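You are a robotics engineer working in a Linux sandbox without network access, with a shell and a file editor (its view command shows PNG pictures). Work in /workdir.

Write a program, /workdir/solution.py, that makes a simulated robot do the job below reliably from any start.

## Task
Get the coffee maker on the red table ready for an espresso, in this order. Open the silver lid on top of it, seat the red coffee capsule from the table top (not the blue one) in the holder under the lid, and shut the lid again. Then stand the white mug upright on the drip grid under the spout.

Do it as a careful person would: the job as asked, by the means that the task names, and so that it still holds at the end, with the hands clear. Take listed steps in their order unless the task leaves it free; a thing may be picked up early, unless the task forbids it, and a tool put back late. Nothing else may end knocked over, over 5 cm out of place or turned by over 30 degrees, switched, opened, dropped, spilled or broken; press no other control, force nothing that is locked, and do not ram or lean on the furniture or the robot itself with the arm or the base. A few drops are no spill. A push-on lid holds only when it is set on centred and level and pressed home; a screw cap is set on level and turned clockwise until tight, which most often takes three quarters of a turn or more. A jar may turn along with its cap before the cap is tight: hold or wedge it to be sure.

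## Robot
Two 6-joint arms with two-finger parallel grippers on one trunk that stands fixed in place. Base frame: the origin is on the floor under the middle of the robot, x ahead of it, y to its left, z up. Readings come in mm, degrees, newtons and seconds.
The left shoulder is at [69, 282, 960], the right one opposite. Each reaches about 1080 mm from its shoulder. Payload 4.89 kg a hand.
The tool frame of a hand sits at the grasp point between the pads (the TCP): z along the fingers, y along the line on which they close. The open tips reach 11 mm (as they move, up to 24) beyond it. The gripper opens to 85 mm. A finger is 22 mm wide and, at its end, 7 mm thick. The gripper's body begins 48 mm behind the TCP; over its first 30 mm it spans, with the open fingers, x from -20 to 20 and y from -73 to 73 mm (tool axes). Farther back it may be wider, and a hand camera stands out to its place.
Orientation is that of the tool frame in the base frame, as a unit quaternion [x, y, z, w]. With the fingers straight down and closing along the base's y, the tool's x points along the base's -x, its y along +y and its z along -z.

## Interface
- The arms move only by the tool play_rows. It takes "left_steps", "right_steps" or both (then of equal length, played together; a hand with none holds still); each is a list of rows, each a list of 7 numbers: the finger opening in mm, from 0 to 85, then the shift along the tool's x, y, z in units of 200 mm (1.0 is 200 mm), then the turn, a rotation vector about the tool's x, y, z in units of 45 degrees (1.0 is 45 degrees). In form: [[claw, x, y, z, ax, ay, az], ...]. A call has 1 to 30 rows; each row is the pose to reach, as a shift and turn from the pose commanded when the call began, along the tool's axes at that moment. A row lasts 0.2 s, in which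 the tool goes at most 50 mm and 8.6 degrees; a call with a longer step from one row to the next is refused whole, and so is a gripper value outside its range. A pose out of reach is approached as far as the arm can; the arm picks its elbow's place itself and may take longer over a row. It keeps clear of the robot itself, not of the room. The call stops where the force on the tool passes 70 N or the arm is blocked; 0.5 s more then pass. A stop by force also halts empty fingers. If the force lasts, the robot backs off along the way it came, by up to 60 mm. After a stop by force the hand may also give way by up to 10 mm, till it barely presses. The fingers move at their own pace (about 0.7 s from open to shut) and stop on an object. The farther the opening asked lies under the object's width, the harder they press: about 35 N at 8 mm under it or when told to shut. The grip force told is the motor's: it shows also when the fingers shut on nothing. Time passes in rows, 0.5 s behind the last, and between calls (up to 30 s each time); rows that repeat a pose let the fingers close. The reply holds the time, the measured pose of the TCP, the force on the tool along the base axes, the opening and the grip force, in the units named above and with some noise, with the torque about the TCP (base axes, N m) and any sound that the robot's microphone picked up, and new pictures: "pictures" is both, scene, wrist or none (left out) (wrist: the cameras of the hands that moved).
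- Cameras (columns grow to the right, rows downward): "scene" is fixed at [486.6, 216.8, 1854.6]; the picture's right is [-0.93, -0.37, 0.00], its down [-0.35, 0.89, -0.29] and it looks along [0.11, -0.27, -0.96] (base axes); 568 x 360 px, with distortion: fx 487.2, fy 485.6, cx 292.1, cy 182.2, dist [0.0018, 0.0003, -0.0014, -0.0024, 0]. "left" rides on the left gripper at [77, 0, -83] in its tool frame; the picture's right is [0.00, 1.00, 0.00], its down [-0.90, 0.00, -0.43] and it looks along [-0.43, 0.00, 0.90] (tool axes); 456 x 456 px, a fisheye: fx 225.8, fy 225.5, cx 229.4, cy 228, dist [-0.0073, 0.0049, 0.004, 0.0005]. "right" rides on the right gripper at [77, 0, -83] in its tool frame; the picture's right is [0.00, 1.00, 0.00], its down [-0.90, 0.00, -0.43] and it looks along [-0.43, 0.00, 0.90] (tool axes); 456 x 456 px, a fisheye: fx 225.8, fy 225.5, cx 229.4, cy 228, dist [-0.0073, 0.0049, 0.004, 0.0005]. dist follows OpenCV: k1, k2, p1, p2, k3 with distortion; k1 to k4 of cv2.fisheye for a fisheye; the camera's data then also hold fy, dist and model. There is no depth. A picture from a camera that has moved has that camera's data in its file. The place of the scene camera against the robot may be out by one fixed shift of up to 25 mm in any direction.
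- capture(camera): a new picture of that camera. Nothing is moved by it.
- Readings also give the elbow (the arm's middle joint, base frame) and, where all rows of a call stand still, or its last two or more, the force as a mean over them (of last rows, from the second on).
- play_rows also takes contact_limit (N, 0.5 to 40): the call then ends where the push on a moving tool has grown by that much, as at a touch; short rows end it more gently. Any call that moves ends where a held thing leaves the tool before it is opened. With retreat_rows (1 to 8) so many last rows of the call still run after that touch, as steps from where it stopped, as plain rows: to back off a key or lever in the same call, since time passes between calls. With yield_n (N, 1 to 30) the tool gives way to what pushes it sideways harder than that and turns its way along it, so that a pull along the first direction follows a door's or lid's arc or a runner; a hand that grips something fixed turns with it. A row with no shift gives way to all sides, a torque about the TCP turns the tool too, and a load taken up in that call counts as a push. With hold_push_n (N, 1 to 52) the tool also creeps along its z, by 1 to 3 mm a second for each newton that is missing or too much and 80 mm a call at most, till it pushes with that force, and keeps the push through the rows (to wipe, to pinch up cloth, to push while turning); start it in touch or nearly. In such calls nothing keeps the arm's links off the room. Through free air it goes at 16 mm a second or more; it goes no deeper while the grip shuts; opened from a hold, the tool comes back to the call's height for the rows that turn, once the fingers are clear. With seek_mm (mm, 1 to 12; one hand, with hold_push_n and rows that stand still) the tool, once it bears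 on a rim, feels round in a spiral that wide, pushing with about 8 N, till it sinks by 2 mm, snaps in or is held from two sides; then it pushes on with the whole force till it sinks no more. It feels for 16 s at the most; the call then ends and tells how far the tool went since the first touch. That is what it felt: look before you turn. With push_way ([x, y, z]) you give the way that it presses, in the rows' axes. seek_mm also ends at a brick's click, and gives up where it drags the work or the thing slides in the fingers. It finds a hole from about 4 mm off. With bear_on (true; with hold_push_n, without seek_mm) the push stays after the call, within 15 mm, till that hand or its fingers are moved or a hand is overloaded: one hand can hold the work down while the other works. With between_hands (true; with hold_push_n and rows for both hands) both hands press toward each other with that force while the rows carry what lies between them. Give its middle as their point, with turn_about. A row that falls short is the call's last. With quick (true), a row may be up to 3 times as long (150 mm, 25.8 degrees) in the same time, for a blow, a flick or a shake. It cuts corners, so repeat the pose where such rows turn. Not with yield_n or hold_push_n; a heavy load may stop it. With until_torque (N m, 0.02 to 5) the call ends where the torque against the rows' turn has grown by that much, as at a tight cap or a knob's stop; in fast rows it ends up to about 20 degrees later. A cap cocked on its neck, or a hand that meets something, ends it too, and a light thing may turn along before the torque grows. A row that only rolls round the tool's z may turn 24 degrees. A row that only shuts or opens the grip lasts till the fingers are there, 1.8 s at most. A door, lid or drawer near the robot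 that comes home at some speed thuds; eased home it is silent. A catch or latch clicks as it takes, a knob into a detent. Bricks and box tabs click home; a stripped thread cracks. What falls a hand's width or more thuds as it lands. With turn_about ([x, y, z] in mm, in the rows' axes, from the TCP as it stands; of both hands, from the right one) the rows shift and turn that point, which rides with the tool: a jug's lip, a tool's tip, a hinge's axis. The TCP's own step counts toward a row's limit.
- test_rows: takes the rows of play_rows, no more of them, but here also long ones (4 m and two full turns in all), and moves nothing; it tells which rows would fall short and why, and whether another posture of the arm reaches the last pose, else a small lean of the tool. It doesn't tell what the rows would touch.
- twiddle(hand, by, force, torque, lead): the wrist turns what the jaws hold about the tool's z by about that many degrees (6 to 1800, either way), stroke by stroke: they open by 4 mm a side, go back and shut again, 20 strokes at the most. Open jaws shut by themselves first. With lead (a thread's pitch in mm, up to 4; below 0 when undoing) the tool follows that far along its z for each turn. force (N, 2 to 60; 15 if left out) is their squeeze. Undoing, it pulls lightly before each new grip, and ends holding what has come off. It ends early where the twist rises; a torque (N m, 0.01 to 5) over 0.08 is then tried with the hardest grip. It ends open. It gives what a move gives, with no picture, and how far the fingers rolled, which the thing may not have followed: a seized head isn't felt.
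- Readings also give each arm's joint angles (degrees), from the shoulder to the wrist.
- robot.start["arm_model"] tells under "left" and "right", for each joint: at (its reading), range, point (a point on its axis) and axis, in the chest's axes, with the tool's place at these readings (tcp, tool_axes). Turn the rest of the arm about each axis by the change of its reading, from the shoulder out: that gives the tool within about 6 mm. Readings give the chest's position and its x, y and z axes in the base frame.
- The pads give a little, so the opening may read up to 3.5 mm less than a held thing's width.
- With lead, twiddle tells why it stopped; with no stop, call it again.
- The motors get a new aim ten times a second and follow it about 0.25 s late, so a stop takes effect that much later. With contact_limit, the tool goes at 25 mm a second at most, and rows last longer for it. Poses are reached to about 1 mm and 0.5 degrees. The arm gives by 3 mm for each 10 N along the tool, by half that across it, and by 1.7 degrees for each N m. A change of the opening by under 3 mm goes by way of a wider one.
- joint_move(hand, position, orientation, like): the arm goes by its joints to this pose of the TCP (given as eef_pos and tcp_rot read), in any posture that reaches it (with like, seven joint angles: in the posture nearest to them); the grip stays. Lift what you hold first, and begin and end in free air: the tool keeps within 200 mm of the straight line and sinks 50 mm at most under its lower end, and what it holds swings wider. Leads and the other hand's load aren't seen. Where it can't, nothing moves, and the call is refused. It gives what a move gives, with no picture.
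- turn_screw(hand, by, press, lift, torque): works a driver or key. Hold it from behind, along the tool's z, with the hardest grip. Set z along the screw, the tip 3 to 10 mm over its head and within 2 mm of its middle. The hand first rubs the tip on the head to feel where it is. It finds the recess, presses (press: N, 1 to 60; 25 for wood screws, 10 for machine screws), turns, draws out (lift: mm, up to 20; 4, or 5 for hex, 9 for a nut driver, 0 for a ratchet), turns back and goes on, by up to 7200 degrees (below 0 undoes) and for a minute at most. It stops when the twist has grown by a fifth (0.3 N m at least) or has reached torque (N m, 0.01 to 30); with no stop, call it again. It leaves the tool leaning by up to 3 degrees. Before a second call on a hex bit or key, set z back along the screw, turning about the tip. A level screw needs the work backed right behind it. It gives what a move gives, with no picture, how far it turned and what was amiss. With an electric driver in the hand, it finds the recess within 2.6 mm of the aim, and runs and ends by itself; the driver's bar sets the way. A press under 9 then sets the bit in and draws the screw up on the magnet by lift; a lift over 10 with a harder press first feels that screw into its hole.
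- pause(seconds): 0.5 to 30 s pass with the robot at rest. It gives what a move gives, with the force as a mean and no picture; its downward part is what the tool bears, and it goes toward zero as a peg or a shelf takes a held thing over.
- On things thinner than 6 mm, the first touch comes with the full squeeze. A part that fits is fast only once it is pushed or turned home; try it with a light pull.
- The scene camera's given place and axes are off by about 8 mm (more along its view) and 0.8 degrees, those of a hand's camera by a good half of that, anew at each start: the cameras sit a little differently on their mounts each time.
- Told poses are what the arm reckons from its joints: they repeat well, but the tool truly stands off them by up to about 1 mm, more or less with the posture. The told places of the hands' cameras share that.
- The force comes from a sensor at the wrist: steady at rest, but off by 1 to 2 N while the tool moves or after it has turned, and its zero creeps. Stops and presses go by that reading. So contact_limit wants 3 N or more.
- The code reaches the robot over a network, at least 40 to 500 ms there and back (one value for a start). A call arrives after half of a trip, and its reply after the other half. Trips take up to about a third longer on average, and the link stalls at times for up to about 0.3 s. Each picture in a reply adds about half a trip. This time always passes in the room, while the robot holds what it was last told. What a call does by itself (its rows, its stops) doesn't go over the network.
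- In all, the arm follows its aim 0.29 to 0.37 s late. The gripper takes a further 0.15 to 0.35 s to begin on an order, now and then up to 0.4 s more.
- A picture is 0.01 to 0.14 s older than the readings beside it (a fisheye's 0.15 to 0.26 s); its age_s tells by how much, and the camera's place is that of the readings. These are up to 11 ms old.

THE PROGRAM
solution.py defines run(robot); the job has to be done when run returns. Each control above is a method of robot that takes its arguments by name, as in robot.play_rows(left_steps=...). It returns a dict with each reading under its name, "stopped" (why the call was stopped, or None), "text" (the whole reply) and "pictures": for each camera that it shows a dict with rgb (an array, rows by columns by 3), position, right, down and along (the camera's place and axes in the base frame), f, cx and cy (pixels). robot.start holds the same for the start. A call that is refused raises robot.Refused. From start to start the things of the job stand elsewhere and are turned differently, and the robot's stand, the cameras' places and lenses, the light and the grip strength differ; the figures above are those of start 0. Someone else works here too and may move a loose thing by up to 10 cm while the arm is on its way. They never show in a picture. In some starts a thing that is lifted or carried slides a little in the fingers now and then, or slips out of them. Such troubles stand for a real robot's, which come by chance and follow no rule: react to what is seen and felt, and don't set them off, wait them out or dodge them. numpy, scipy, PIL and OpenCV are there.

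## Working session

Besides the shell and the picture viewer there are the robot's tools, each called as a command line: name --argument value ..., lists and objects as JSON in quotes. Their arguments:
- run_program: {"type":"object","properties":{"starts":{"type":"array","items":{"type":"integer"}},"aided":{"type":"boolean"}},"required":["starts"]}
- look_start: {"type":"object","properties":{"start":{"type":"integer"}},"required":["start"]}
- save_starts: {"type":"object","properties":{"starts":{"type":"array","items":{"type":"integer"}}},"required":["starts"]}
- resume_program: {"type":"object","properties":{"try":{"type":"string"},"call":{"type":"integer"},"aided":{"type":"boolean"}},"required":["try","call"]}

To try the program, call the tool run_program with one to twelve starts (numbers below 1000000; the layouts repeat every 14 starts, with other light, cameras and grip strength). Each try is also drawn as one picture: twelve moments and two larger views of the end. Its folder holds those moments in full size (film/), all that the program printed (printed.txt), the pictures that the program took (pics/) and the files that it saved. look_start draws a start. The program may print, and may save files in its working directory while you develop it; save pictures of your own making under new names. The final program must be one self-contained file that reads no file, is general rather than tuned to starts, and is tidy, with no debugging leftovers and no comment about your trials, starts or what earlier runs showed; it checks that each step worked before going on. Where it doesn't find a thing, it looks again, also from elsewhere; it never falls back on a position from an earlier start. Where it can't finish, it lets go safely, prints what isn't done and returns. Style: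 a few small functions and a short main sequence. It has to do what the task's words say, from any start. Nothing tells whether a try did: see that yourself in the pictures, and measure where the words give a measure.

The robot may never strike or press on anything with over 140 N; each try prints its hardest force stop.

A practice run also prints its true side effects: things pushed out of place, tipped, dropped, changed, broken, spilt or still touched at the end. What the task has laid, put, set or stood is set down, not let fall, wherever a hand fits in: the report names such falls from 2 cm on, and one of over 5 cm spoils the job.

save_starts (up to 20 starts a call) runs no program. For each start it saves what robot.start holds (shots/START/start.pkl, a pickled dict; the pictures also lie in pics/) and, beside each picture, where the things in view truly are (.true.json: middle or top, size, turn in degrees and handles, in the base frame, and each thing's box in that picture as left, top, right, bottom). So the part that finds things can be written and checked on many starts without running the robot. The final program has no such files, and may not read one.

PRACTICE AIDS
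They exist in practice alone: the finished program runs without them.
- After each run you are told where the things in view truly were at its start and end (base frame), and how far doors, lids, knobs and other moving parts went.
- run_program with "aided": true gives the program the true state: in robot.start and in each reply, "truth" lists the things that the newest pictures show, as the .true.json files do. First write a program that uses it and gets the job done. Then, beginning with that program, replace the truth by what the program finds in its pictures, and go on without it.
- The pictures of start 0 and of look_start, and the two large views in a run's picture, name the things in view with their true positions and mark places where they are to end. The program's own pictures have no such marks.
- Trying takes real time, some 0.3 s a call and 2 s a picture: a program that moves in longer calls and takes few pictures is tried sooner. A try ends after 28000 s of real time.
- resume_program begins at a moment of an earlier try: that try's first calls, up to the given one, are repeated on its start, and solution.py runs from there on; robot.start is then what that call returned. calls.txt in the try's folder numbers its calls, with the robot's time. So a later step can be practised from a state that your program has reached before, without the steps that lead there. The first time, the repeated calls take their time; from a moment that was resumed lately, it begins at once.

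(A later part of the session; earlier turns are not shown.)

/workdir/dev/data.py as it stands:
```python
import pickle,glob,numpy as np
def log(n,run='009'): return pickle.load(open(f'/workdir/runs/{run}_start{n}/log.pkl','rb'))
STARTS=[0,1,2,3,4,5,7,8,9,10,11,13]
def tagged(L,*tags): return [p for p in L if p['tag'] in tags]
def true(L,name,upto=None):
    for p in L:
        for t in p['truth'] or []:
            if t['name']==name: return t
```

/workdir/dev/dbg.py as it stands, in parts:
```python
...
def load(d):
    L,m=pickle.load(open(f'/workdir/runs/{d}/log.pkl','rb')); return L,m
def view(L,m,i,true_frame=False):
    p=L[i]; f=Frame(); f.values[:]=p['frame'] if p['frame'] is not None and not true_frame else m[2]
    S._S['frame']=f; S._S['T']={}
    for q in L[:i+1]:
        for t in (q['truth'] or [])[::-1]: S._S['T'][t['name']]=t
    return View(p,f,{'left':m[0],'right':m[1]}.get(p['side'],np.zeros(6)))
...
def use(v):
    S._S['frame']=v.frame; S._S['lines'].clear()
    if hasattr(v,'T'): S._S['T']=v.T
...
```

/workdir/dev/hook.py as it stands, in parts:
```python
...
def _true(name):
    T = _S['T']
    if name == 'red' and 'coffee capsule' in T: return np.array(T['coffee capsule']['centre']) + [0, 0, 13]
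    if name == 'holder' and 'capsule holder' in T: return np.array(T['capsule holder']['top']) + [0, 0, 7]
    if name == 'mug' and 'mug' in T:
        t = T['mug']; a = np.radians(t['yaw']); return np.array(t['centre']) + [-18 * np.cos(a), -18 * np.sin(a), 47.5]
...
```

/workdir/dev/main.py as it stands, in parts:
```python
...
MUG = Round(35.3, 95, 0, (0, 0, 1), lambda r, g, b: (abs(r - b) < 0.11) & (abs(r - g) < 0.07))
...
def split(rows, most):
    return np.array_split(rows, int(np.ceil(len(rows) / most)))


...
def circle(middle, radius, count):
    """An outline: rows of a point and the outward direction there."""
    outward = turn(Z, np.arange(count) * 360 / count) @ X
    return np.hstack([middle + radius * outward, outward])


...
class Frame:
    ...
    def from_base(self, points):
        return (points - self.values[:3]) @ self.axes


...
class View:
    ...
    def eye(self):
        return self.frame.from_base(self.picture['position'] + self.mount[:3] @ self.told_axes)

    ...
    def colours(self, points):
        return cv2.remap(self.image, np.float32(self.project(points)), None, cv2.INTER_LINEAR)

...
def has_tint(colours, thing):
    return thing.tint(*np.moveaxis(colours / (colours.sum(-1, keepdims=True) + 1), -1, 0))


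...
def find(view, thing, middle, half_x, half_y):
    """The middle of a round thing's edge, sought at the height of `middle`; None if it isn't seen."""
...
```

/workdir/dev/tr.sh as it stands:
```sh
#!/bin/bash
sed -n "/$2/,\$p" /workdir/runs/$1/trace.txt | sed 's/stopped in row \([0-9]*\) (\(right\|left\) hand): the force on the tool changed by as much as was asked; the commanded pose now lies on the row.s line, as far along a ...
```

run_program --starts '[31,17,20,29,32,33,35,36]' --aided true

```text
start 31: the program ran to its end; ended at 560 s after 327 calls; force stops 0; side effects: none; picture: runs/015_start31/film.png
truly, at the start (base frame, mm): coffee maker lid middle [728.0, 135.0, 1003.0], turned to -0.0 degrees (shut 0.0, open 100.0); coffee capsule middle [750.0, -3.0, 734.0], turned -158.0 degrees; mug middle [807.0, -211.0, 769.0], turned -119.0 degrees; coffee maker cup stand top [708.0, 134.0, 732.0], turned -90.0 degrees
truly, at the end (base frame, mm): coffee maker lid middle [732.0, 138.0, 1004.0], turned to 0.9 degrees (shut 0.0, open 100.0); mug middle [714.0, -176.0, 769.0], turned 67.0 degrees; coffee maker cup stand top [712.0, 137.0, 732.0], turned -90.0 degrees; coffee capsule middle [833.0, -48.0, 735.0], turned -90.0 degrees; woven table mat middle [857.0, -74.0, 698.0], turned -90.0 degrees; coffee cup middle [973.0, -214.0, 762.0], turned -68.0 degrees; saucer middle [968.0, -199.0, 731.0], turned -90.0 degrees; upper red drawer middle [794.0, -50.0, 599.0], slid to 0.0 (shut 0.0, open 240.0); yellow bottle lamp middle [988.0, -28.0, 878.0], turned -70.0 degrees; drip grid middle [713.0, 137.0, 729.0], turned -90.0 degrees; drip pan middle [713.0, 137.0, 727.0], turned -90.0 degrees; capsule coffee maker middle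 [841.0, 137.0, 873.0], turned -90.0 degrees; yellow bottle lamp button middle [987.0, -28.0, 1035.0], slid to -0.0 (shut 0.0, open 2.0); lungo button middle [898.0, 107.0, 1028.0], slid to -0.0 (shut 0.0, open 2.0)
truly, parts that move: coffee maker lid turns from 0 (shut) to 100 (open) degrees: -0 at the start, -0 to 97.6 on the way, 0.9 at the end; espresso button slides from 0 (shut) to 2 (open) mm: -0 at the start, -0 to -0 on the way, -0 at the end; lungo button slides from 0 (shut) to 2 (open) mm: -0 at the start, -0 to -0 on the way, -0 at the end; yellow bottle lamp button slides from 0 (shut) to 2 (open) mm: -0 at the start, -0 to -0 on the way, -0 at the end; upper red drawer slides from 0 (shut) to 240 (open) mm: 0 at the start, 0 to 0 on the way, 0 at the end; lower red drawer slides from 0 (shut) to 240 (open) mm: 0 at the start, 0 to 0 on the way, 0 at the end
Not done: stand the mug on the grid (the mug did not come to stand on the grid).
cal [ 0.1  0.1 -1.4 -0.5] | red [ -43. -138.] [0.6 0.5] |   move right [ -45.3 -140.5 -254.1   30.    37.     0. ] off [ 0.5 -0.2  2.5] gap 46.0 F [-0.1, 0.1, 1.7] guard 5 stopped in row 5: T held [17.  -0.2 26.7] tilt 12 | red [ -40. -139.] [-0.7  0.5] | lid 1.4 True [-0.8  0.1 -1.4 -0.7] 0.9 | mug [  25. -331.] [ 1.2 -0.8] h -120 -119.0 | mug [ -87. -330.] [0.3 0.5] h 69 67.0 | mug [ -87. -332.] [ 0.3 -0.8] h 69 67.0 | mug [ -87. -330.] [-0.4  1.3] h 69 67.0 | mug [ -88. -329.] [-0.7  1.5] h 69 67.0 | mug [ -86. -331.] [ 0.5 -0.2] h 69 67.0 | mug [ -87. -330.] [0.3 0.6] h 69 67.0 | mug [ -87. -331.] [-0.2 -0.3] h 69 67.0 | mug [ -87. -329.] [0.  1.4] h 69 67.0 | mug [ -88. -329.] [-0.7  1.6] h 69 67.0 | mug [ -87. -331.] [ 0.5 -0. ] h 69 67.0 | mug [ -87. -330.] [0.1 0.6] h 69 67.0

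start 17: the program ran to its end; ended at 450 s after 289 calls; force stops 0; side effects: none; picture: runs/015_start17/film.png
truly, at the start (base frame, mm): coffee maker lid middle [728.0, 135.0, 1003.0], turned to -0.0 degrees (shut 0.0, open 100.0); coffee capsule middle [750.0, -3.0, 734.0], turned -158.0 degrees; mug middle [807.0, -211.0, 769.0], turned -119.0 degrees; coffee maker cup stand top [708.0, 134.0, 732.0], turned -90.0 degrees
truly, at the end (base frame, mm): coffee maker lid middle [727.0, 135.0, 1004.0], turned to 0.9 degrees (shut 0.0, open 100.0); mug middle [713.0, -179.0, 769.0], turned 75.0 degrees; coffee maker cup stand top [708.0, 134.0, 732.0], turned -90.0 degrees; coffee capsule middle [830.0, -50.0, 735.0], turned -90.0 degrees; woven table mat middle [854.0, -75.0, 698.0], turned -90.0 degrees; coffee cup middle [971.0, -215.0, 762.0], turned -68.0 degrees; saucer middle [965.0, -200.0, 731.0], turned -90.0 degrees; upper red drawer middle [794.0, -50.0, 599.0], slid to 0.0 (shut 0.0, open 240.0); yellow bottle lamp middle [984.0, -29.0, 878.0], turned -70.0 degrees; drip grid middle [709.0, 134.0, 729.0], turned -90.0 degrees; drip pan middle [709.0, 134.0, 727.0], turned -90.0 degrees; yellow bottle lamp button middle [983.0, -29.0, 1035.0], slid to -0.0 (shut 0.0, open 2.0); capsule coffee maker middle [836.0, 135.0, 873.0], turned -90.0 degrees; lungo button middle [894.0, 105.0, 1028.0], slid to -0.0 (shut 0.0, open 2.0)
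truly, parts that move: coffee maker lid turns from 0 (shut) to 100 (open) degrees: -0 at the start, -0 to 97.5 on the way, 0.9 at the end; lungo button slides from 0 (shut) to 2 (open) mm: -0 at the start, -0 to -0 on the way, -0 at the end; espresso button slides from 0 (shut) to 2 (open) mm: -0 at the start, -0 to -0 on the way, -0 at the end; yellow bottle lamp button slides from 0 (shut) to 2 (open) mm: -0 at the start, -0 to -0 on the way, -0 at the end; upper red drawer slides from 0 (shut) to 240 (open) mm: 0 at the start, 0 to 0 on the way, 0 at the end; lower red drawer slides from 0 (shut) to 240 (open) mm: 0 at the start, 0 to 0 on the way, 0 at the end
Not done: stand the mug on the grid (the mug did not come to stand on the grid).
cal [-1.2 -0.   1.7  0.1] | red [ -45. -137.] [-0.7  0.4] | lid 1.0 True [-1.4  0.3  1.7  0.2] 0.9 | mug [  20. -330.] [-0.9  0.5] h -120 -119.0 | mug [ -88. -331.] [-1.3  0.7] h 75 75.0 | mug [ -88. -331.] [-1.   0.5] h 75 75.0 | mug [ -88. -331.] [-1.5  0.7] h 75 75.0 | mug [ -88. -331.] [-1.2  0.7] h 75 75.0 | mug [ -88. -331.] [-1.1  0.6] h 75 75.0 | mug [ -88. -331.] [-1.2  0.6] h 75 75.0 | mug [ -88. -331.] [-1.1  0.5] h 75 75.0 | mug [ -88. -331.] [-1.4  0.8] h 75 75.0 | mug [ -87. -331.] [-0.9  0.7] h 75 75.0 | mug [ -88. -331.] [-1.1  0.6] h 75 75.0 | mug [ -88. -331.] [-1.5  0.8] h 75 75.0

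start 20: the program ran to its end; ended at 485 s after 296 calls; force stops 0; side effects: none; picture: runs/015_start20/film.png
truly, at the start (base frame, mm): coffee maker lid middle [828.0, 235.0, 1003.0], turned to -0.0 degrees (shut 0.0, open 100.0); coffee capsule middle [852.0, 61.0, 734.0], turned -1.0 degrees; mug middle [853.0, -92.0, 769.0], turned -129.0 degrees; coffee maker cup stand top [808.0, 234.0, 732.0], turned -90.0 degrees
truly, at the end (base frame, mm): coffee maker lid middle [827.0, 235.0, 1004.0], turned to 0.9 degrees (shut 0.0, open 100.0); mug middle [807.0, -57.0, 769.0], turned 75.0 degrees; coffee maker cup stand top [808.0, 234.0, 732.0], turned -90.0 degrees; coffee capsule middle [930.0, 50.0, 735.0], turned -90.0 degrees; woven table mat middle [954.0, 24.0, 698.0], turned -90.0 degrees; coffee cup middle [1071.0, -116.0, 762.0], turned -68.0 degrees; saucer middle [1065.0, -100.0, 731.0], turned -90.0 degrees; upper red drawer middle [894.0, 50.0, 599.0], slid to 0.0 (shut 0.0, open 240.0); yellow bottle lamp middle [1084.0, 70.0, 878.0], turned -70.0 degrees; drip grid middle [809.0, 234.0, 729.0], turned -90.0 degrees; drip pan middle [809.0, 234.0, 727.0], turned -90.0 degrees; capsule coffee maker middle [937.0, 234.0, 873.0], turned -90.0 degrees; yellow bottle lamp button middle [1084.0, 71.0, 1035.0], slid to -0.0 (shut 0.0, open 2.0); lungo button middle [994.0, 205.0, 1028.0], slid to -0.0 (shut 0.0, open 2.0)
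truly, parts that move: coffee maker lid turns from 0 (shut) to 100 (open) degrees: -0 at the start, -0 to 96.4 on the way, 0.9 at the end; lungo button slides from 0 (shut) to 2 (open) mm: -0 at the start, -0 to -0 on the way, -0 at the end; espresso button slides from 0 (shut) to 2 (open) mm: -0 at the start, -0 to -0 on the way, -0 at the end; yellow bottle lamp button slides from 0 (shut) to 2 (open) mm: -0 at the start, -0 to -0 on the way, -0 at the end; upper red drawer slides from 0 (shut) to 240 (open) mm: 0 at the start, 0 to 0 on the way, 0 at the end; lower red drawer slides from 0 (shut) to 240 (open) mm: 0 at the start, 0 to 0 on the way, 0 at the end
Not done: stand the mug on the grid (the mug did not come to stand on the grid).
cal [-1.5 -0.5  1.6 -0.4] | red [ -41. -173.] [-0.4  0.4] | lid 1.1 True [-2.6 -0.9  1.6 -0.3] 0.9 | mug [ -27. -311.] [-0.3  1.1] h -132 -129.0 | mug [ -89. -308.] [-0.5  0.7] h 78 75.0 | mug [ -89. -308.] [-0.4  0.8] h 78 75.0 | mug [ -89. -308.] [-0.6  0.9] h 78 75.0 | mug [ -89. -308.] [-0.3  0.7] h 78 75.0 | mug [ -89. -308.] [-0.5  0.7] h 78 75.0 | mug [ -89. -308.] [-0.6  0.9] h 78 75.0 | mug [ -89. -308.] [-0.3  0.8] h 78 75.0 | mug [ -89. -308.] [-0.4  0.9] h 78 75.0 | mug [ -89. -308.] [-0.3  0.9] h 78 75.0 | mug [ -89. -308.] [-0.7  0.8] h 78 75.0 | mug [ -89. -308.] [-0.6  0.6] h 78 75.0

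start 29: the program ran to its end; ended at 560 s after 287 calls; force stops 0; side effects: none; picture: runs/015_start29/film.png
truly, at the start (base frame, mm): coffee maker lid middle [828.0, 135.0, 1003.0], turned to -0.0 degrees (shut 0.0, open 100.0); coffee capsule middle [855.0, -34.0, 734.0], turned -95.0 degrees; mug middle [850.0, -275.0, 769.0], turned -164.0 degrees; coffee maker cup stand top [808.0, 134.0, 732.0], turned -90.0 degrees
truly, at the end (base frame, mm): coffee maker lid middle [827.0, 135.0, 1004.0], turned to 0.9 degrees (shut 0.0, open 100.0); mug middle [806.0, -228.0, 769.0], turned 72.0 degrees; coffee maker cup stand top [808.0, 134.0, 732.0], turned -90.0 degrees; coffee capsule middle [930.0, -50.0, 735.0], turned -90.0 degrees; woven table mat middle [954.0, -75.0, 698.0], turned -90.0 degrees; coffee cup middle [1071.0, -216.0, 762.0], turned -68.0 degrees; saucer middle [1065.0, -200.0, 731.0], turned -90.0 degrees; upper red drawer middle [894.0, -50.0, 599.0], slid to 0.0 (shut 0.0, open 240.0); yellow bottle lamp middle [1084.0, -29.0, 878.0], turned -70.0 degrees; yellow bottle lamp button middle [1084.0, -29.0, 1035.0], slid to -0.0 (shut 0.0, open 2.0)
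truly, parts that move: coffee maker lid turns from 0 (shut) to 100 (open) degrees: -0 at the start, -0 to 96.3 on the way, 0.9 at the end; lungo button slides from 0 (shut) to 2 (open) mm: -0 at the start, -0 to -0 on the way, -0 at the end; espresso button slides from 0 (shut) to 2 (open) mm: -0 at the start, -0 to -0 on the way, -0 at the end; yellow bottle lamp button slides from 0 (shut) to 2 (open) mm: -0 at the start, -0 to -0 on the way, -0 at the end; upper red drawer slides from 0 (shut) to 240 (open) mm: 0 at the start, 0 to 0 on the way, 0 at the end; lower red drawer slides from 0 (shut) to 240 (open) mm: 0 at the start, 0 to 0 on the way, 0 at the end
Not done: stand the mug on the grid (the mug did not come to stand on the grid).
cal [-0.9 -0.5  0.6 -0.9] | red [ -36. -169.] [0.1 0. ] | lid 0.9 True [-2.4 -1.   0.6 -0.7] 0.9 | mug [ -21. -403.] [-0.6  0.8] h -165 -164.0 | mug [ -88. -380.] [-0.5  0. ] h 75 72.0 | mug [ -87. -380.] [0. 0.] h 75 72.0 | mug [ -88. -381.] [-0.2 -0.4] h 75 72.0 | mug [ -88. -380.] [-0.3  0.1] h 75 72.0 | mug [ -88. -380.] [-0.4 -0. ] h 75 72.0 | mug [ -88. -380.] [-0.2 -0.2] h 75 72.0 | mug [ -88. -380.] [-0.3 -0.1] h 75 72.0 | mug [ -88. -380.] [-0.2 -0.2] h 75 72.0 | mug [ -88. -380.] [-0.4  0.3] h 75 72.0 | mug [ -88. -380.] [-0.5 -0.1] h 75 72.0 | mug [ -88. -380.] [-0.3 -0.1] h 75 72.0

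start 32: the program ran to its end; ended at 553 s after 291 calls; force stops 0; side effects: none; picture: runs/015_start32/film.png
truly, at the start (base frame, mm): coffee maker lid middle [778.0, 185.0, 1003.0], turned to -0.0 degrees (shut 0.0, open 100.0); coffee capsule middle [753.0, 41.0, 734.0], turned -47.0 degrees; mug middle [849.0, -184.0, 770.0], turned -50.0 degrees; coffee maker cup stand top [758.0, 184.0, 732.0], turned -90.0 degrees
truly, at the end (base frame, mm): coffee maker lid middle [778.0, 185.0, 1004.0], turned to 0.9 degrees (shut 0.0, open 100.0); mug middle [764.0, -147.0, 769.0], turned 67.0 degrees; coffee maker cup stand top [759.0, 184.0, 732.0], turned -90.0 degrees; coffee capsule middle [880.0, 0.0, 735.0], turned -90.0 degrees; woven table mat middle [905.0, -26.0, 698.0], turned -90.0 degrees; coffee cup middle [1021.0, -166.0, 762.0], turned -68.0 degrees; saucer middle [1015.0, -150.0, 731.0], turned -90.0 degrees; upper red drawer middle [844.0, 0.0, 599.0], slid to 0.0 (shut 0.0, open 240.0); yellow bottle lamp middle [1035.0, 20.0, 878.0], turned -70.0 degrees; drip grid middle [760.0, 184.0, 729.0], turned -90.0 degrees; yellow bottle lamp button middle [1034.0, 21.0, 1035.0], slid to -0.0 (shut 0.0, open 2.0); drip pan middle [760.0, 184.0, 727.0], turned -90.0 degrees; capsule coffee maker middle [887.0, 184.0, 873.0], turned -90.0 degrees; lungo button middle [944.0, 155.0, 1028.0], slid to -0.0 (shut 0.0, open 2.0)
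truly, parts that move: coffee maker lid turns from 0 (shut) to 100 (open) degrees: -0 at the start, -0 to 98 on the way, 0.9 at the end; lungo button slides from 0 (shut) to 2 (open) mm: -0 at the start, -0 to -0 on the way, -0 at the end; espresso button slides from 0 (shut) to 2 (open) mm: -0 at the start, -0 to -0 on the way, -0 at the end; yellow bottle lamp button slides from 0 (shut) to 2 (open) mm: -0 at the start, -0 to -0 on the way, -0 at the end; upper red drawer slides from 0 (shut) to 240 (open) mm: 0 at the start, 0 to 0 on the way, 0 at the end; lower red drawer slides from 0 (shut) to 240 (open) mm: 0 at the start, 0 to 0 on the way, 0 at the end
Not done: stand the mug on the grid (the mug did not come to stand on the grid).
cal [ 0.9 -0.1 -1.1 -0.4] | red [ -91. -144.] [1.2 0.4] | lid 0.8 True [ 0.2 -0.1 -1.1 -0.3] 0.9 | mug [  -6. -353.] [0.9 1.8] h -48 -50.0 | mug [ -86. -348.] [1.2 0.6] h 69 67.0 | mug [ -86. -348.] [1.2 1.2] h 69 67.0 | mug [ -86. -349.] [ 1.  -0.1] h 69 67.0 | mug [ -86. -347.] [0.9 1.6] h 69 67.0 | mug [ -87. -347.] [0.5 1.7] h 69 67.0 | mug [ -86. -348.] [1.4 0.5] h 69 67.0 | mug [ -86. -348.] [1.1 1.2] h 69 67.0 | mug [ -86. -349.] [1.1 0.2] h 69 67.0 | mug [ -86. -347.] [0.9 1.7] h 69 67.0 | mug [ -87. -347.] [0.3 1.9] h 69 67.0 | mug [ -86. -348.] [1.1 0.6] h 69 67.0

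start 33: the program ran to its end; ended at 486 s after 283 calls; force stops 0; side effects: none; picture: runs/015_start33/film.png
truly, at the start (base frame, mm): coffee maker lid middle [728.0, 135.0, 1003.0], turned to -0.0 degrees (shut 0.0, open 100.0); coffee capsule middle [733.0, 7.0, 734.0], turned 109.0 degrees; mug middle [747.0, -208.0, 769.0], turned 57.0 degrees; coffee maker cup stand top [708.0, 134.0, 732.0], turned -90.0 degrees
truly, at the end (base frame, mm): coffee maker lid middle [727.0, 135.0, 1004.0], turned to 0.9 degrees (shut 0.0, open 100.0); mug middle [717.0, -209.0, 769.0], turned 70.0 degrees; coffee maker cup stand top [708.0, 134.0, 732.0], turned -90.0 degrees; coffee capsule middle [830.0, -50.0, 735.0], turned -90.0 degrees; woven table mat middle [854.0, -76.0, 698.0], turned -90.0 degrees; coffee cup middle [971.0, -216.0, 762.0], turned -68.0 degrees; saucer middle [965.0, -200.0, 731.0], turned -90.0 degrees; upper red drawer middle [794.0, -50.0, 599.0], slid to 0.0 (shut 0.0, open 240.0); yellow bottle lamp middle [984.0, -29.0, 878.0], turned -70.0 degrees; yellow bottle lamp button middle [984.0, -29.0, 1035.0], slid to -0.0 (shut 0.0, open 2.0); drip grid middle [709.0, 134.0, 729.0], turned -90.0 degrees; drip pan middle [709.0, 134.0, 727.0], turned -90.0 degrees; capsule coffee maker middle [837.0, 135.0, 873.0], turned -90.0 degrees; lungo button middle [894.0, 105.0, 1028.0], slid to -0.0 (shut 0.0, open 2.0)
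truly, parts that move: coffee maker lid turns from 0 (shut) to 100 (open) degrees: -0 at the start, -0 to 97.4 on the way, 0.9 at the end; lungo button slides from 0 (shut) to 2 (open) mm: -0 at the start, -0 to -0 on the way, -0 at the end; espresso button slides from 0 (shut) to 2 (open) mm: -0 at the start, -0 to -0 on the way, -0 at the end; yellow bottle lamp button slides from 0 (shut) to 2 (open) mm: -0 at the start, -0 to -0 on the way, -0 at the end; upper red drawer slides from 0 (shut) to 240 (open) mm: 0 at the start, 0 to 0 on the way, 0 at the end; lower red drawer slides from 0 (shut) to 240 (open) mm: 0 at the start, 0 to 0 on the way, 0 at the end
Not done: stand the mug on the grid (the mug did not come to stand on the grid).
cal [0.1 0.3 0.4 0.3] | red [ -63. -128.] [-0.3  0.2] | lid 1.4 True [0.1 0.3 0.4 0.4] 0.9 | mug [ -61. -357.] [-0.7  1.2] h 57 57.0 | mug [ -87. -360.] [-0.2  0.3] h 72 70.0 | mug [ -87. -360.] [-0.1  0.4] h 72 70.0 | mug [ -87. -360.] [-0.2  0.2] h 72 70.0 | mug [ -87. -360.] [-0.4  0.7] h 72 70.0 | mug [ -87. -360.] [-0.5  0.8] h 72 70.0 | mug [ -87. -360.] [-0.2  0.3] h 72 70.0 | mug [ -87. -360.] [-0.2  0.3] h 72 70.0 | mug [ -87. -360.] [-0.5  0.3] h 72 70.0 | mug [ -87. -360.] [-0.3  0.8] h 72 70.0 | mug [ -87. -360.] [-0.4  0.8] h 72 70.0 | mug [ -87. -360.] [-0.2  0.2] h 72 70.0

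start 35: the program ran to its end; ended at 606 s after 347 calls; force stops 0; side effects: none; picture: runs/015_start35/film.png
truly, at the start (base frame, mm): coffee maker lid middle [778.0, 185.0, 1003.0], turned to -0.0 degrees (shut 0.0, open 100.0); coffee capsule middle [752.0, -8.0, 734.0], turned 0.0 degrees; mug middle [805.0, -206.0, 769.0], turned -96.0 degrees; coffee maker cup stand top [758.0, 184.0, 732.0], turned -90.0 degrees
truly, at the end (base frame, mm): coffee maker lid middle [778.0, 185.0, 1004.0], turned to 0.9 degrees (shut 0.0, open 100.0); mug middle [763.0, -164.0, 769.0], turned 70.0 degrees; coffee maker cup stand top [759.0, 184.0, 732.0], turned -90.0 degrees; coffee capsule middle [880.0, 0.0, 735.0], turned -90.0 degrees; woven table mat middle [905.0, -26.0, 698.0], turned -90.0 degrees; coffee cup middle [1021.0, -166.0, 762.0], turned -68.0 degrees; saucer middle [1015.0, -150.0, 731.0], turned -90.0 degrees; upper red drawer middle [844.0, 0.0, 599.0], slid to 0.0 (shut 0.0, open 240.0); yellow bottle lamp middle [1035.0, 20.0, 878.0], turned -70.0 degrees; yellow bottle lamp button middle [1034.0, 21.0, 1035.0], slid to -0.0 (shut 0.0, open 2.0); drip grid middle [760.0, 184.0, 729.0], turned -90.0 degrees; drip pan middle [760.0, 184.0, 727.0], turned -90.0 degrees; capsule coffee maker middle [887.0, 184.0, 873.0], turned -90.0 degrees
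truly, parts that move: coffee maker lid turns from 0 (shut) to 100 (open) degrees: -0 at the start, -0 to 98.4 on the way, 0.9 at the end; espresso button slides from 0 (shut) to 2 (open) mm: -0 at the start, -0 to -0 on the way, -0 at the end; lungo button slides from 0 (shut) to 2 (open) mm: -0 at the start, -0 to -0 on the way, -0 at the end; yellow bottle lamp button slides from 0 (shut) to 2 (open) mm: -0 at the start, -0 to -0 on the way, -0 at the end; upper red drawer slides from 0 (shut) to 240 (open) mm: 0 at the start, 0 to 0 on the way, 0 at the end; lower red drawer slides from 0 (shut) to 240 (open) mm: 0 at the start, 0 to 0 on the way, 0 at the end
Not done: stand the mug on the grid (the mug did not come to stand on the grid).
cal [ 2.  -0.6 -2.  -0.5] | red [ -90. -193.] [2.8 0.3] | lid 1.2 True [ 1.1 -0.9 -2.1 -0.5] 0.9 | mug [ -36. -371.] [1.1 1.7] h -96 -96.0 | mug [ -85. -368.] [ 2.  -1.7] h 72 70.0 | mug [ -85. -367.] [ 2.2 -0.7] h 72 70.0 | mug [ -86. -368.] [ 1.1 -2.3] h 72 70.0 | mug [ -85. -366.] [1.7 0.2] h 72 70.0 | mug [ -86. -365.] [0.8 0.8] h 72 70.0 | mug [ -85. -367.] [ 2.1 -1.5] h 72 70.0 | mug [ -85. -367.] [ 2.  -0.7] h 72 70.0 | mug [ -86. -368.] [ 1.2 -2.2] h 72 70.0 | mug [ -85. -366.] [ 1.5 -0.1] h 72 70.0 | mug [ -86. -365.] [0.8 0.8] h 72 70.0 | mug [ -85. -368.] [ 1.9 -1.7] h 72 70.0

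start 36: the program ran to its end; ended at 531 s after 296 calls; force stops 0; side effects: none; picture: runs/015_start36/film.png
truly, at the start (base frame, mm): coffee maker lid middle [828.0, 135.0, 1003.0], turned to -0.0 degrees (shut 0.0, open 100.0); coffee capsule middle [793.0, -81.0, 734.0], turned 112.0 degrees; mug middle [844.0, -244.0, 769.0], turned -94.0 degrees; coffee maker cup stand top [808.0, 134.0, 732.0], turned -90.0 degrees
truly, at the end (base frame, mm): coffee maker lid middle [827.0, 135.0, 1004.0], turned to 0.9 degrees (shut 0.0, open 100.0); mug middle [810.0, -197.0, 769.0], turned 71.0 degrees; coffee maker cup stand top [808.0, 134.0, 732.0], turned -90.0 degrees; coffee capsule middle [930.0, -50.0, 735.0], turned -90.0 degrees; woven table mat middle [954.0, -76.0, 698.0], turned -90.0 degrees; coffee cup middle [1071.0, -216.0, 762.0], turned -68.0 degrees; saucer middle [1065.0, -200.0, 731.0], turned -90.0 degrees; upper red drawer middle [894.0, -50.0, 599.0], slid to 0.0 (shut 0.0, open 240.0); yellow bottle lamp middle [1084.0, -30.0, 878.0], turned -70.0 degrees; drip grid middle [809.0, 134.0, 729.0], turned -90.0 degrees; yellow bottle lamp button middle [1084.0, -29.0, 1035.0], slid to -0.0 (shut 0.0, open 2.0); drip pan middle [809.0, 134.0, 727.0], turned -90.0 degrees; capsule coffee maker middle [937.0, 134.0, 873.0], turned -90.0 degrees; lungo button middle [994.0, 105.0, 1028.0], slid to -0.0 (shut 0.0, open 2.0)
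truly, parts that move: coffee maker lid turns from 0 (shut) to 100 (open) degrees: -0 at the start, -0 to 97.4 on the way, 0.9 at the end; espresso button slides from 0 (shut) to 2 (open) mm: -0 at the start, -0 to -0 on the way, -0 at the end; lungo button slides from 0 (shut) to 2 (open) mm: -0 at the start, -0 to -0 on the way, -0 at the end; yellow bottle lamp button slides from 0 (shut) to 2 (open) mm: -0 at the start, -0 to -0 on the way, -0 at the end; upper red drawer slides from 0 (shut) to 240 (open) mm: 0 at the start, 0 to 0 on the way, 0 at the end; lower red drawer slides from 0 (shut) to 240 (open) mm: 0 at the start, 0 to 0 on the way, 0 at the end
Not done: stand the mug on the grid (the mug did not come to stand on the grid).
cal [-0.6 -0.7  1.3 -0.5] | red [ -99. -216.] [ 0.4 -0.1] | lid 0.8 True [-1.2 -0.9  1.3 -0.4] 0.9 | mug [ -45. -360.] [0.6 0.7] h -96 -94.0 |   move right [ -45.  -359.4 -207.1  -80.     0.     0. ] off [0.  0.  6.9] gap 79.6 F [0.2, 0.2, -1.4] guard 5 stopped in row 2: T held [-12.4  -5.4  49.2] tilt 0 | mug [ -45. -354.] [1.  0.2] h -96 -96.0 | mug [ -87. -349.] [0.3 0. ] h 72 71.0 | mug [ -87. -349.] [ 0.3 -0.1] h 72 71.0 | mug [ -87. -349.] [0.5 0.2] h 72 71.0 | mug [ -87. -349.] [0.3 0.2] h 72 71.0 | mug [ -87. -348.] [-0.   0.4] h 72 71.0 | mug [ -87. -349.] [0.3 0.1] h 72 71.0 | mug [ -87. -349.] [0.2 0. ] h 72 71.0 | mug [ -87. -349.] [0.1 0.1] h 72 71.0 | mug [ -87. -349.] [0.5 0.2] h 72 71.0 | mug [ -87. -349.] [0.2 0.1] h 72 71.0
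```

```bash
cd /workdir/dev; ./tr.sh 015_start17 'DONE shut' | sed -n '30,52p' | cut -c1-160; echo; ./tr.sh 015_start31 'DONE open' | sed -n '1,/DONE seat/p' | grep -v 'find mug' | cut -c1-170; cat > t31.py <<'E'
from dbg import *
import os
for d in sorted(glob.glob('../runs/015_start*')):
    L,m=load(d.split('/')[-1]); k=0
    for i,p in enumerate(L):
        if p['side']!='right' or i<16: continue
        v=view(L,m,i); rim=v.frame.from_base(S._true('mug')); rim[2]=-208
        if v.eye[2]<-190 and abs(v.eye[1]-rim[1])<80 and k<1:
            k+=1; use(v); f=find(v,MUG,rim,110,110); side=circle(rim-0.6*95*Z,17,12); c=v.colours(side[None,:,:3])[0]
            print(d[8:],i,v.eye,f,(c/c.sum(1,keepdims=True)).mean(0).round(2).tolist(),has_tint(c,MUG).mean())
E
python3 t31.py
```

```text
 230 find mug [ -87.1 -330.6 -208. ] score 0.75 share 1.00 r 35.3 OK err [-0.6 0.8 1.2] pic 21
 230 clearest [ -87.1 -330.6 -93. -40. 12. 0. ] [ -87.1 -330.6 -93. -40. 12. 0. ] cost 0
 233 move right [ -86.3 -330.2 -92.4 -40. 12. 0. ] off [0.8 0.4 0.6] gap 85.3 F [-0.2, -0.1, -0.4] 
 233 find mug [ -87.9 -330.9 -208. ] score 0.82 share 1.00 r 36.2 OK err [-1.4 0.5 1.2] pic 22
 233 clearest [ -87.9 -330.9 -93. -10. 12. 0. ] [ -87.9 -330.9 -93. -10. 12. 0. ] cost 0
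 236 move right [ -88. -331.2 -93.1 -10. 12. 0. ] off [-0.1 -0.3 -0.1] gap 85.3 F [0.6, 0.1, 0.7] 
 236 find mug [ -87.8 -330.7 -208. ] score 0.81 share 1.00 r 36.1 OK err [-1.3 0.7 1.2] pic 23
 236 mug [ -88. -331.] [-1.3 0.7] h 75 75.0
 241 move right [ -90.7 -331.6 -168.1 30. 62. 0. ] off [-0.6 0.4 -0.1] gap 85.3 F [1.0, -0.3, 0.9] 
 243 move right [ -89.3 -332. -192.6 30. 62. 0. ] off [ 0.8 -0. -0. ] gap 85.3 F [-0.6, 0.3, -0.7] guard 6 
 245 move right [ -89.2 -331.9 -152.9 30. 62. 0. ] off [0.1 0.1 0.1] gap 85.3 F [0.2, 0.4, -0.2] 
 249 move right [-170.1 -290. 42.2 0. 10. 0. ] off [-0.3 0. 0.6] gap 85.3 F [0.0, 0.8, 0.1] 
 249 find mug [ -87.4 -330.6 -208. ] score 0.77 share 1.00 r 35.4 OK err [-0.9 0.8 1.2] pic 25
 249 clearest [ -87.4 -330.6 -93. 50. 12. 0. ] [ -87.4 -330.6 -93. 50. 12. 0. ] cost 0
 252 move right [ -86.7 -331.3 -92.9 50. 12. 0. ] off [ 0.7 -0.7 0.1] gap 85.3 F [1.2, 1.0, 0.3] 
 252 find mug [ -87.7 -330.8 -208. ] score 0.80 share 1.00 r 36.0 OK err [-1.2 0.6 1.2] pic 26
 252 clearest [ -87.7 -330.8 -93. 20. 12. 0. ] [ -87.7 -330.8 -93. 20. 12. 0. ] cost 0
 255 move right [ -88.3 -330.7 -93.2 20. 12. 0. ] off [-0.6 0.1 -0.2] gap 85.3 F [1.3, 0.8, -0.6] 
 255 find mug [ -87.5 -330.9 -208. ] score 0.78 share 0.94 r 36.1 OK err [-1. 0.5 1.2] pic 27
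 255 mug [ -88. -331.] [-1. 0.5] h 75 75.0
 259 move right [ -89.5 -332. -167.9 30. 62. 0. ] off [0.3 0.2 0.1] gap 85.3 F [-0.3, 0.3, 0.1] 
 261 move right [ -89.6 -332. -192.9 30. 62. 0. ] off [ 0.2 0.2 -0.3] gap 85.3 F [-0.2, -0.1, -0.2] guard 6 
 263 move right [ -89.7 -331.9 -153. 30. 62. 0. ] off [-0.1 0.1 -0. ] gap 85.3 F [-0.1, -0.3, -0.6] 

 112 DONE open the lid
 114 move right [-169.3 -290.3 41.7 0.2 10. 0. ] off [ 0.4 -0.3 0.1] gap 85.1 F [0.4, -0.4, 0.8] 
 114 find red [ -42.9 -139.6 -277. ] score 0.78 share 1.00 r 23.0 OK err [ 1.1 -1.1 -1.4] pic 11
 114 clearest [ -42.9 -139.6 -162. 35. 22. 0. ] [ -42.9 -139.6 -162. 35. 22. 0. ] cost 51
 119 move right [ -42.6 -139.8 -161.2 35. 22. 0. ] off [ 0.3 -0.2 0.8] gap 85.1 F [1.4, -1.7, 0.3] 
 119 find red [ -42.8 -137.6 -277. ] score 0.66 share 1.00 r 22.9 OK err [ 1.2 0.9 -1.4] pic 12
 119 clearest [ -42.8 -137.6 -162. 50. 12. 0. ] [ -42.8 -137.6 -162. 50. 12. 0. ] cost 10
 122 move right [ -42.8 -137.5 -162.7 50. 12. 0. ] off [ 0. 0.1 -0.7] gap 85.1 F [0.9, -1.3, 0.2] 
 122 find red [ -43.4 -138. -277. ] score 0.70 share 1.00 r 22.9 OK err [ 0.6 0.5 -1.4] pic 13
 122 red [ -43. -138.] [0.6 0.5]
 122 clearest [ -46.7 -139.9 -268.6 30. 37. 0. ] [ -46.7 -139.9 -168.6 30. 37. 0. ] cost 88
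 127 move right [ -47.2 -140.4 -167.6 30. 37. 0. ] off [-0.4 -0.5 0.4] gap 68.4 F [0.7, -2.2, 0.9] 
 131 move right [ -46.3 -139.5 -234.2 30. 37. 0. ] off [ 0.4 0.4 -0.6] gap 68.0 F [-0.2, 0.2, -0.3] guard 6 
 131 find red [ -39.8 -136.2 -277. ] score 0.48 share 0.97 r 23.5 OK err [ 4.2 2.2 -1.4] pic 14
 134 move right [ -47.1 -140.5 -268.2 30. 37. 0. ] off [-0.3 -0.6 0.4] gap 68.4 F [0.3, 0.3, -0.2] guard 5 
 136 grip right 35 46.4
 138 move right [ -46.8 -140. -168. 30. 37. 0. ] off [ 0.3 0.5 -0.1] gap 46.0 F [0.1, -0.6, 0.1] held [12.9 -0.1 22.3] tilt 2
 142 move right [ -94.1 -171.6 0.2 14. 37. 0. ] off [ 0.6 -0.7 -0.2] gap 46.0 F [0.6, 0.8, 0.0] held [14. -1.3 25.5] tilt 6
 150 move right [-79.3 -1.1 -3.2 14. 37. 0. ] off [ 0.4 -0.2 0.4] gap 46.0 F [-0.3, -0.7, -0.2] guard 8 held [15. -0.8 26.8] tilt 9
 152 move right [-79.7 -1.2 -18.6 14. 37. 0. ] off [-0.4 -0.1 1. ] gap 46.0 F [0.2, 0.4, 2.8] guard 5 held [15.2 -0.6 26.1] tilt 9
 154 move right [-79.8 -1.2 -18.8 14. 37. 0. ] off [-0.5 -0.1 22.8] gap 46.0 F [0.6, 0.4, 1.1] guard 4 stopped in row 3: T held [15.5 -0.3 26.9] tilt 8
 155 move right [-89.6 -1.6 6. 14. 37. 0. ] off [ 0.2 -0.4 -0.2] gap 46.0 F [0.4, -0.5, -1.3] held [15.5 -0.2 26.6] tilt 8
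 159 move right [-139.6 -81.2 -39.5 20.4 37. 0. ] off [-1.1 -0.3 0.4] gap 46.0 F [-2.4, -1.4, 1.7] held [16.9 -0.4 27.5] tilt 13
 162 move right [ -45.8 -140.3 -168.6 30. 37. 0. ] off [ 1. -0.4 0. ] gap 46.0 F [0.3, -0.5, -0.7] held [17. -0.6 27.3] tilt 12
 167 move right [ -45.3 -140.5 -254.1 30. 37. 0. ] off [ 0.5 -0.2 2.5] gap 46.0 F [-0.1, 0.1, 1.7] guard 5 stopped in row 5: T held [17. -0.2 26.7] tilt 12
 168 grip right 60 60.1
 170 move right [ -55.4 -141. -213.5 30. 37. 0. ] off [-0.1 -0.5 0.6] gap 60.1 F [0.1, 0.3, 0.5] 
 175 move right [-126.5 -25.7 57.2 22. 28. 0. ] off [-0.7 -0.8 -0.6] gap 84.7 F [0.1, 0.0, 0.2] 
 178 move right [-119.4 -44.2 59. 45. 28. 0. ] off [-0. 0.1 1.2] gap 84.7 F [-0.3, 0.2, 0.2] 
 182 move right [-169.5 -290.5 41.7 0. 10. 0. ] off [ 0.2 -0.5 0.1] gap 84.7 F [-0.8, 0.7, 0.4] 
 182 find red [ -38.6 -140.4 -277. ] score 0.80 share 1.00 r 22.8 OK err [ 0.4 -0.9 -1.4] pic 17
 182 clearest [ -38.6 -140.4 -162. 35. 22. 0. ] [ -38.6 -140.4 -162. 35. 22. 0. ] cost 39
 186 move right [ -36.9 -140.2 -161.7 35. 22. 0. ] off [1.7 0.1 0.3] gap 84.7 F [-0.6, 0.0, 0.0] 
 186 find red [ -38. -138.5 -277. ] score 0.64 share 1.00 r 22.9 OK err [ 0.9 1. -1.4] pic 18
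 186 clearest [ -38. -138.5 -162. 80. 12. 0. ] [ -38. -138.5 -162. 80. 12. 0. ] cost 0
 191 move right [ -38.8 -139. -161.9 80. 12. 0. ] off [-0.7 -0.5 0.1] gap 84.7 F [0.5, -0.7, 0.6] 
 191 find red [ -39.7 -139. -277. ] score 0.60 share 1.00 r 23.0 OK err [-0.7 0.5 -1.4] pic 19
 191 red [ -40. -139.] [-0.7 0.5]
 191 clearest [ -43. -140.9 -268.6 30. 37. 0. ] [ -43. -140.9 -168.6 30. 37. 0. ] cost 88
 196 move right [ -42.8 -140.9 -167.7 30. 37. 0. ] off [ 0.2 -0. 0.3] gap 68.0 F [0.2, -0.3, 0.0] 
 199 move right [ -42.8 -140.4 -233.3 30. 37. 0. ] off [0.2 0.5 0.3] gap 68.0 F [0.0, -0.1, 1.0] guard 6 
 199 find red [ -35.8 -138. -277. ] score 0.49 share 0.97 r 23.5 OK err [ 3.2 1.4 -1.4] pic 20
 203 move right [ -43.1 -141. -269.5 30. 37. 0. ] off [-0.1 -0.1 -0.9] gap 68.0 F [-0.8, 0.0, -0.1] guard 5 
 204 grip right 35 46.4
 206 move right [ -43.1 -141.2 -169.2 30. 37. 0. ] off [ 0.1 -0.2 0.1] gap 46.4 F [0.1, 0.2, -1.1] held [ 8.2 -0.6 18.1] tilt 0
 210 move right [ -94.6 -170. 0.4 14. 37. 0. ] off [0.1 0.9 0. ] gap 46.4 F [0.0, 1.0, -1.1] held [ 8.2 0.4 17.6] tilt 1
 219 move right [-80.6 -0.4 -2.6 14. 37. 0. ] off [-0.9 0.5 1. ] gap 46.4 F [0.4, -0.8, -0.3] guard 8 held [ 7.8 -0.5 17.9] tilt 0
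 221 move right [-80. -0.5 -19.8 14. 37. 0. ] off [ 0.6 -0.1 -0.2] gap 46.4 F [-0.9, 0.5, 0.3] guard 5 held [ 8.7 -0.3 18.2] tilt 0
 223 move right [-80.1 -0.7 -25.8 14. 37. 0. ] off [ 0.5 -0.3 15.8] gap 46.4 F [-0.6, 0.6, 0.9] guard 4 stopped in row 6: T held [ 8.7 -0. 18.3] tilt 0
 224 grip right 60 60.1
 226 move right [-90.6 -0.9 13.5 14. 37. 0. ] off [-0.5 -0.1 -0.7] gap 60.1 F [0.0, 0.3, 0.4] 
 229 move right [-125.6 -24.5 58.5 22. 28. 0. ] off [0.2 0.5 0.7] gap 84.7 F [0.8, 0.1, -0.2] 
 229 find red [-75.1 0.1 -39. ] score 0.74 share 0.94 r 22.9 OK err [ 1.1 -0.2 -0.4] pic 21
 233 move right [-250.9 -329.7 99.6 0. 10. 0. ] off [-0.9 0.3 -0.4] gap 84.7 F [-1.0, 1.3, -0.1] 
 233 DONE seat the red capsule
015_start17 24 [-184.5 -382.6 -215.6] None [0.3700000047683716, 0.28999999165534973, 0.3400000035762787] 0.16666666666666666
015_start20 24 [-185.7 -372.4 -218.6] None [0.3799999952316284, 0.28999999165534973, 0.33000001311302185] 0.0
015_start29 24 [-184.6 -432.1 -218.1] None [0.38999998569488525, 0.28999999165534973, 0.3199999928474426] 0.0
015_start31 30 [-187.  -372.2 -224.4] None [0.38999998569488525, 0.28999999165534973, 0.3199999928474426] 0.0
015_start32 24 [-183.9 -392.2 -219.9] None [0.3799999952316284, 0.28999999165534973, 0.33000001311302185] 0.16666666666666666
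015_start33 24 [-186.7 -405.5 -216.1] None [0.3799999952316284, 0.28999999165534973, 0.33000001311302185] 0.08333333333333333
015_start35 44 [-183.3 -415.6 -218. ] None [0.3799999952316284, 0.28999999165534973, 0.33000001311302185] 0.0
015_start36 28 [-185.9 -398.2 -227.6] None [0.3799999952316284, 0.28999999165534973, 0.33000001311302185] 0.0
```

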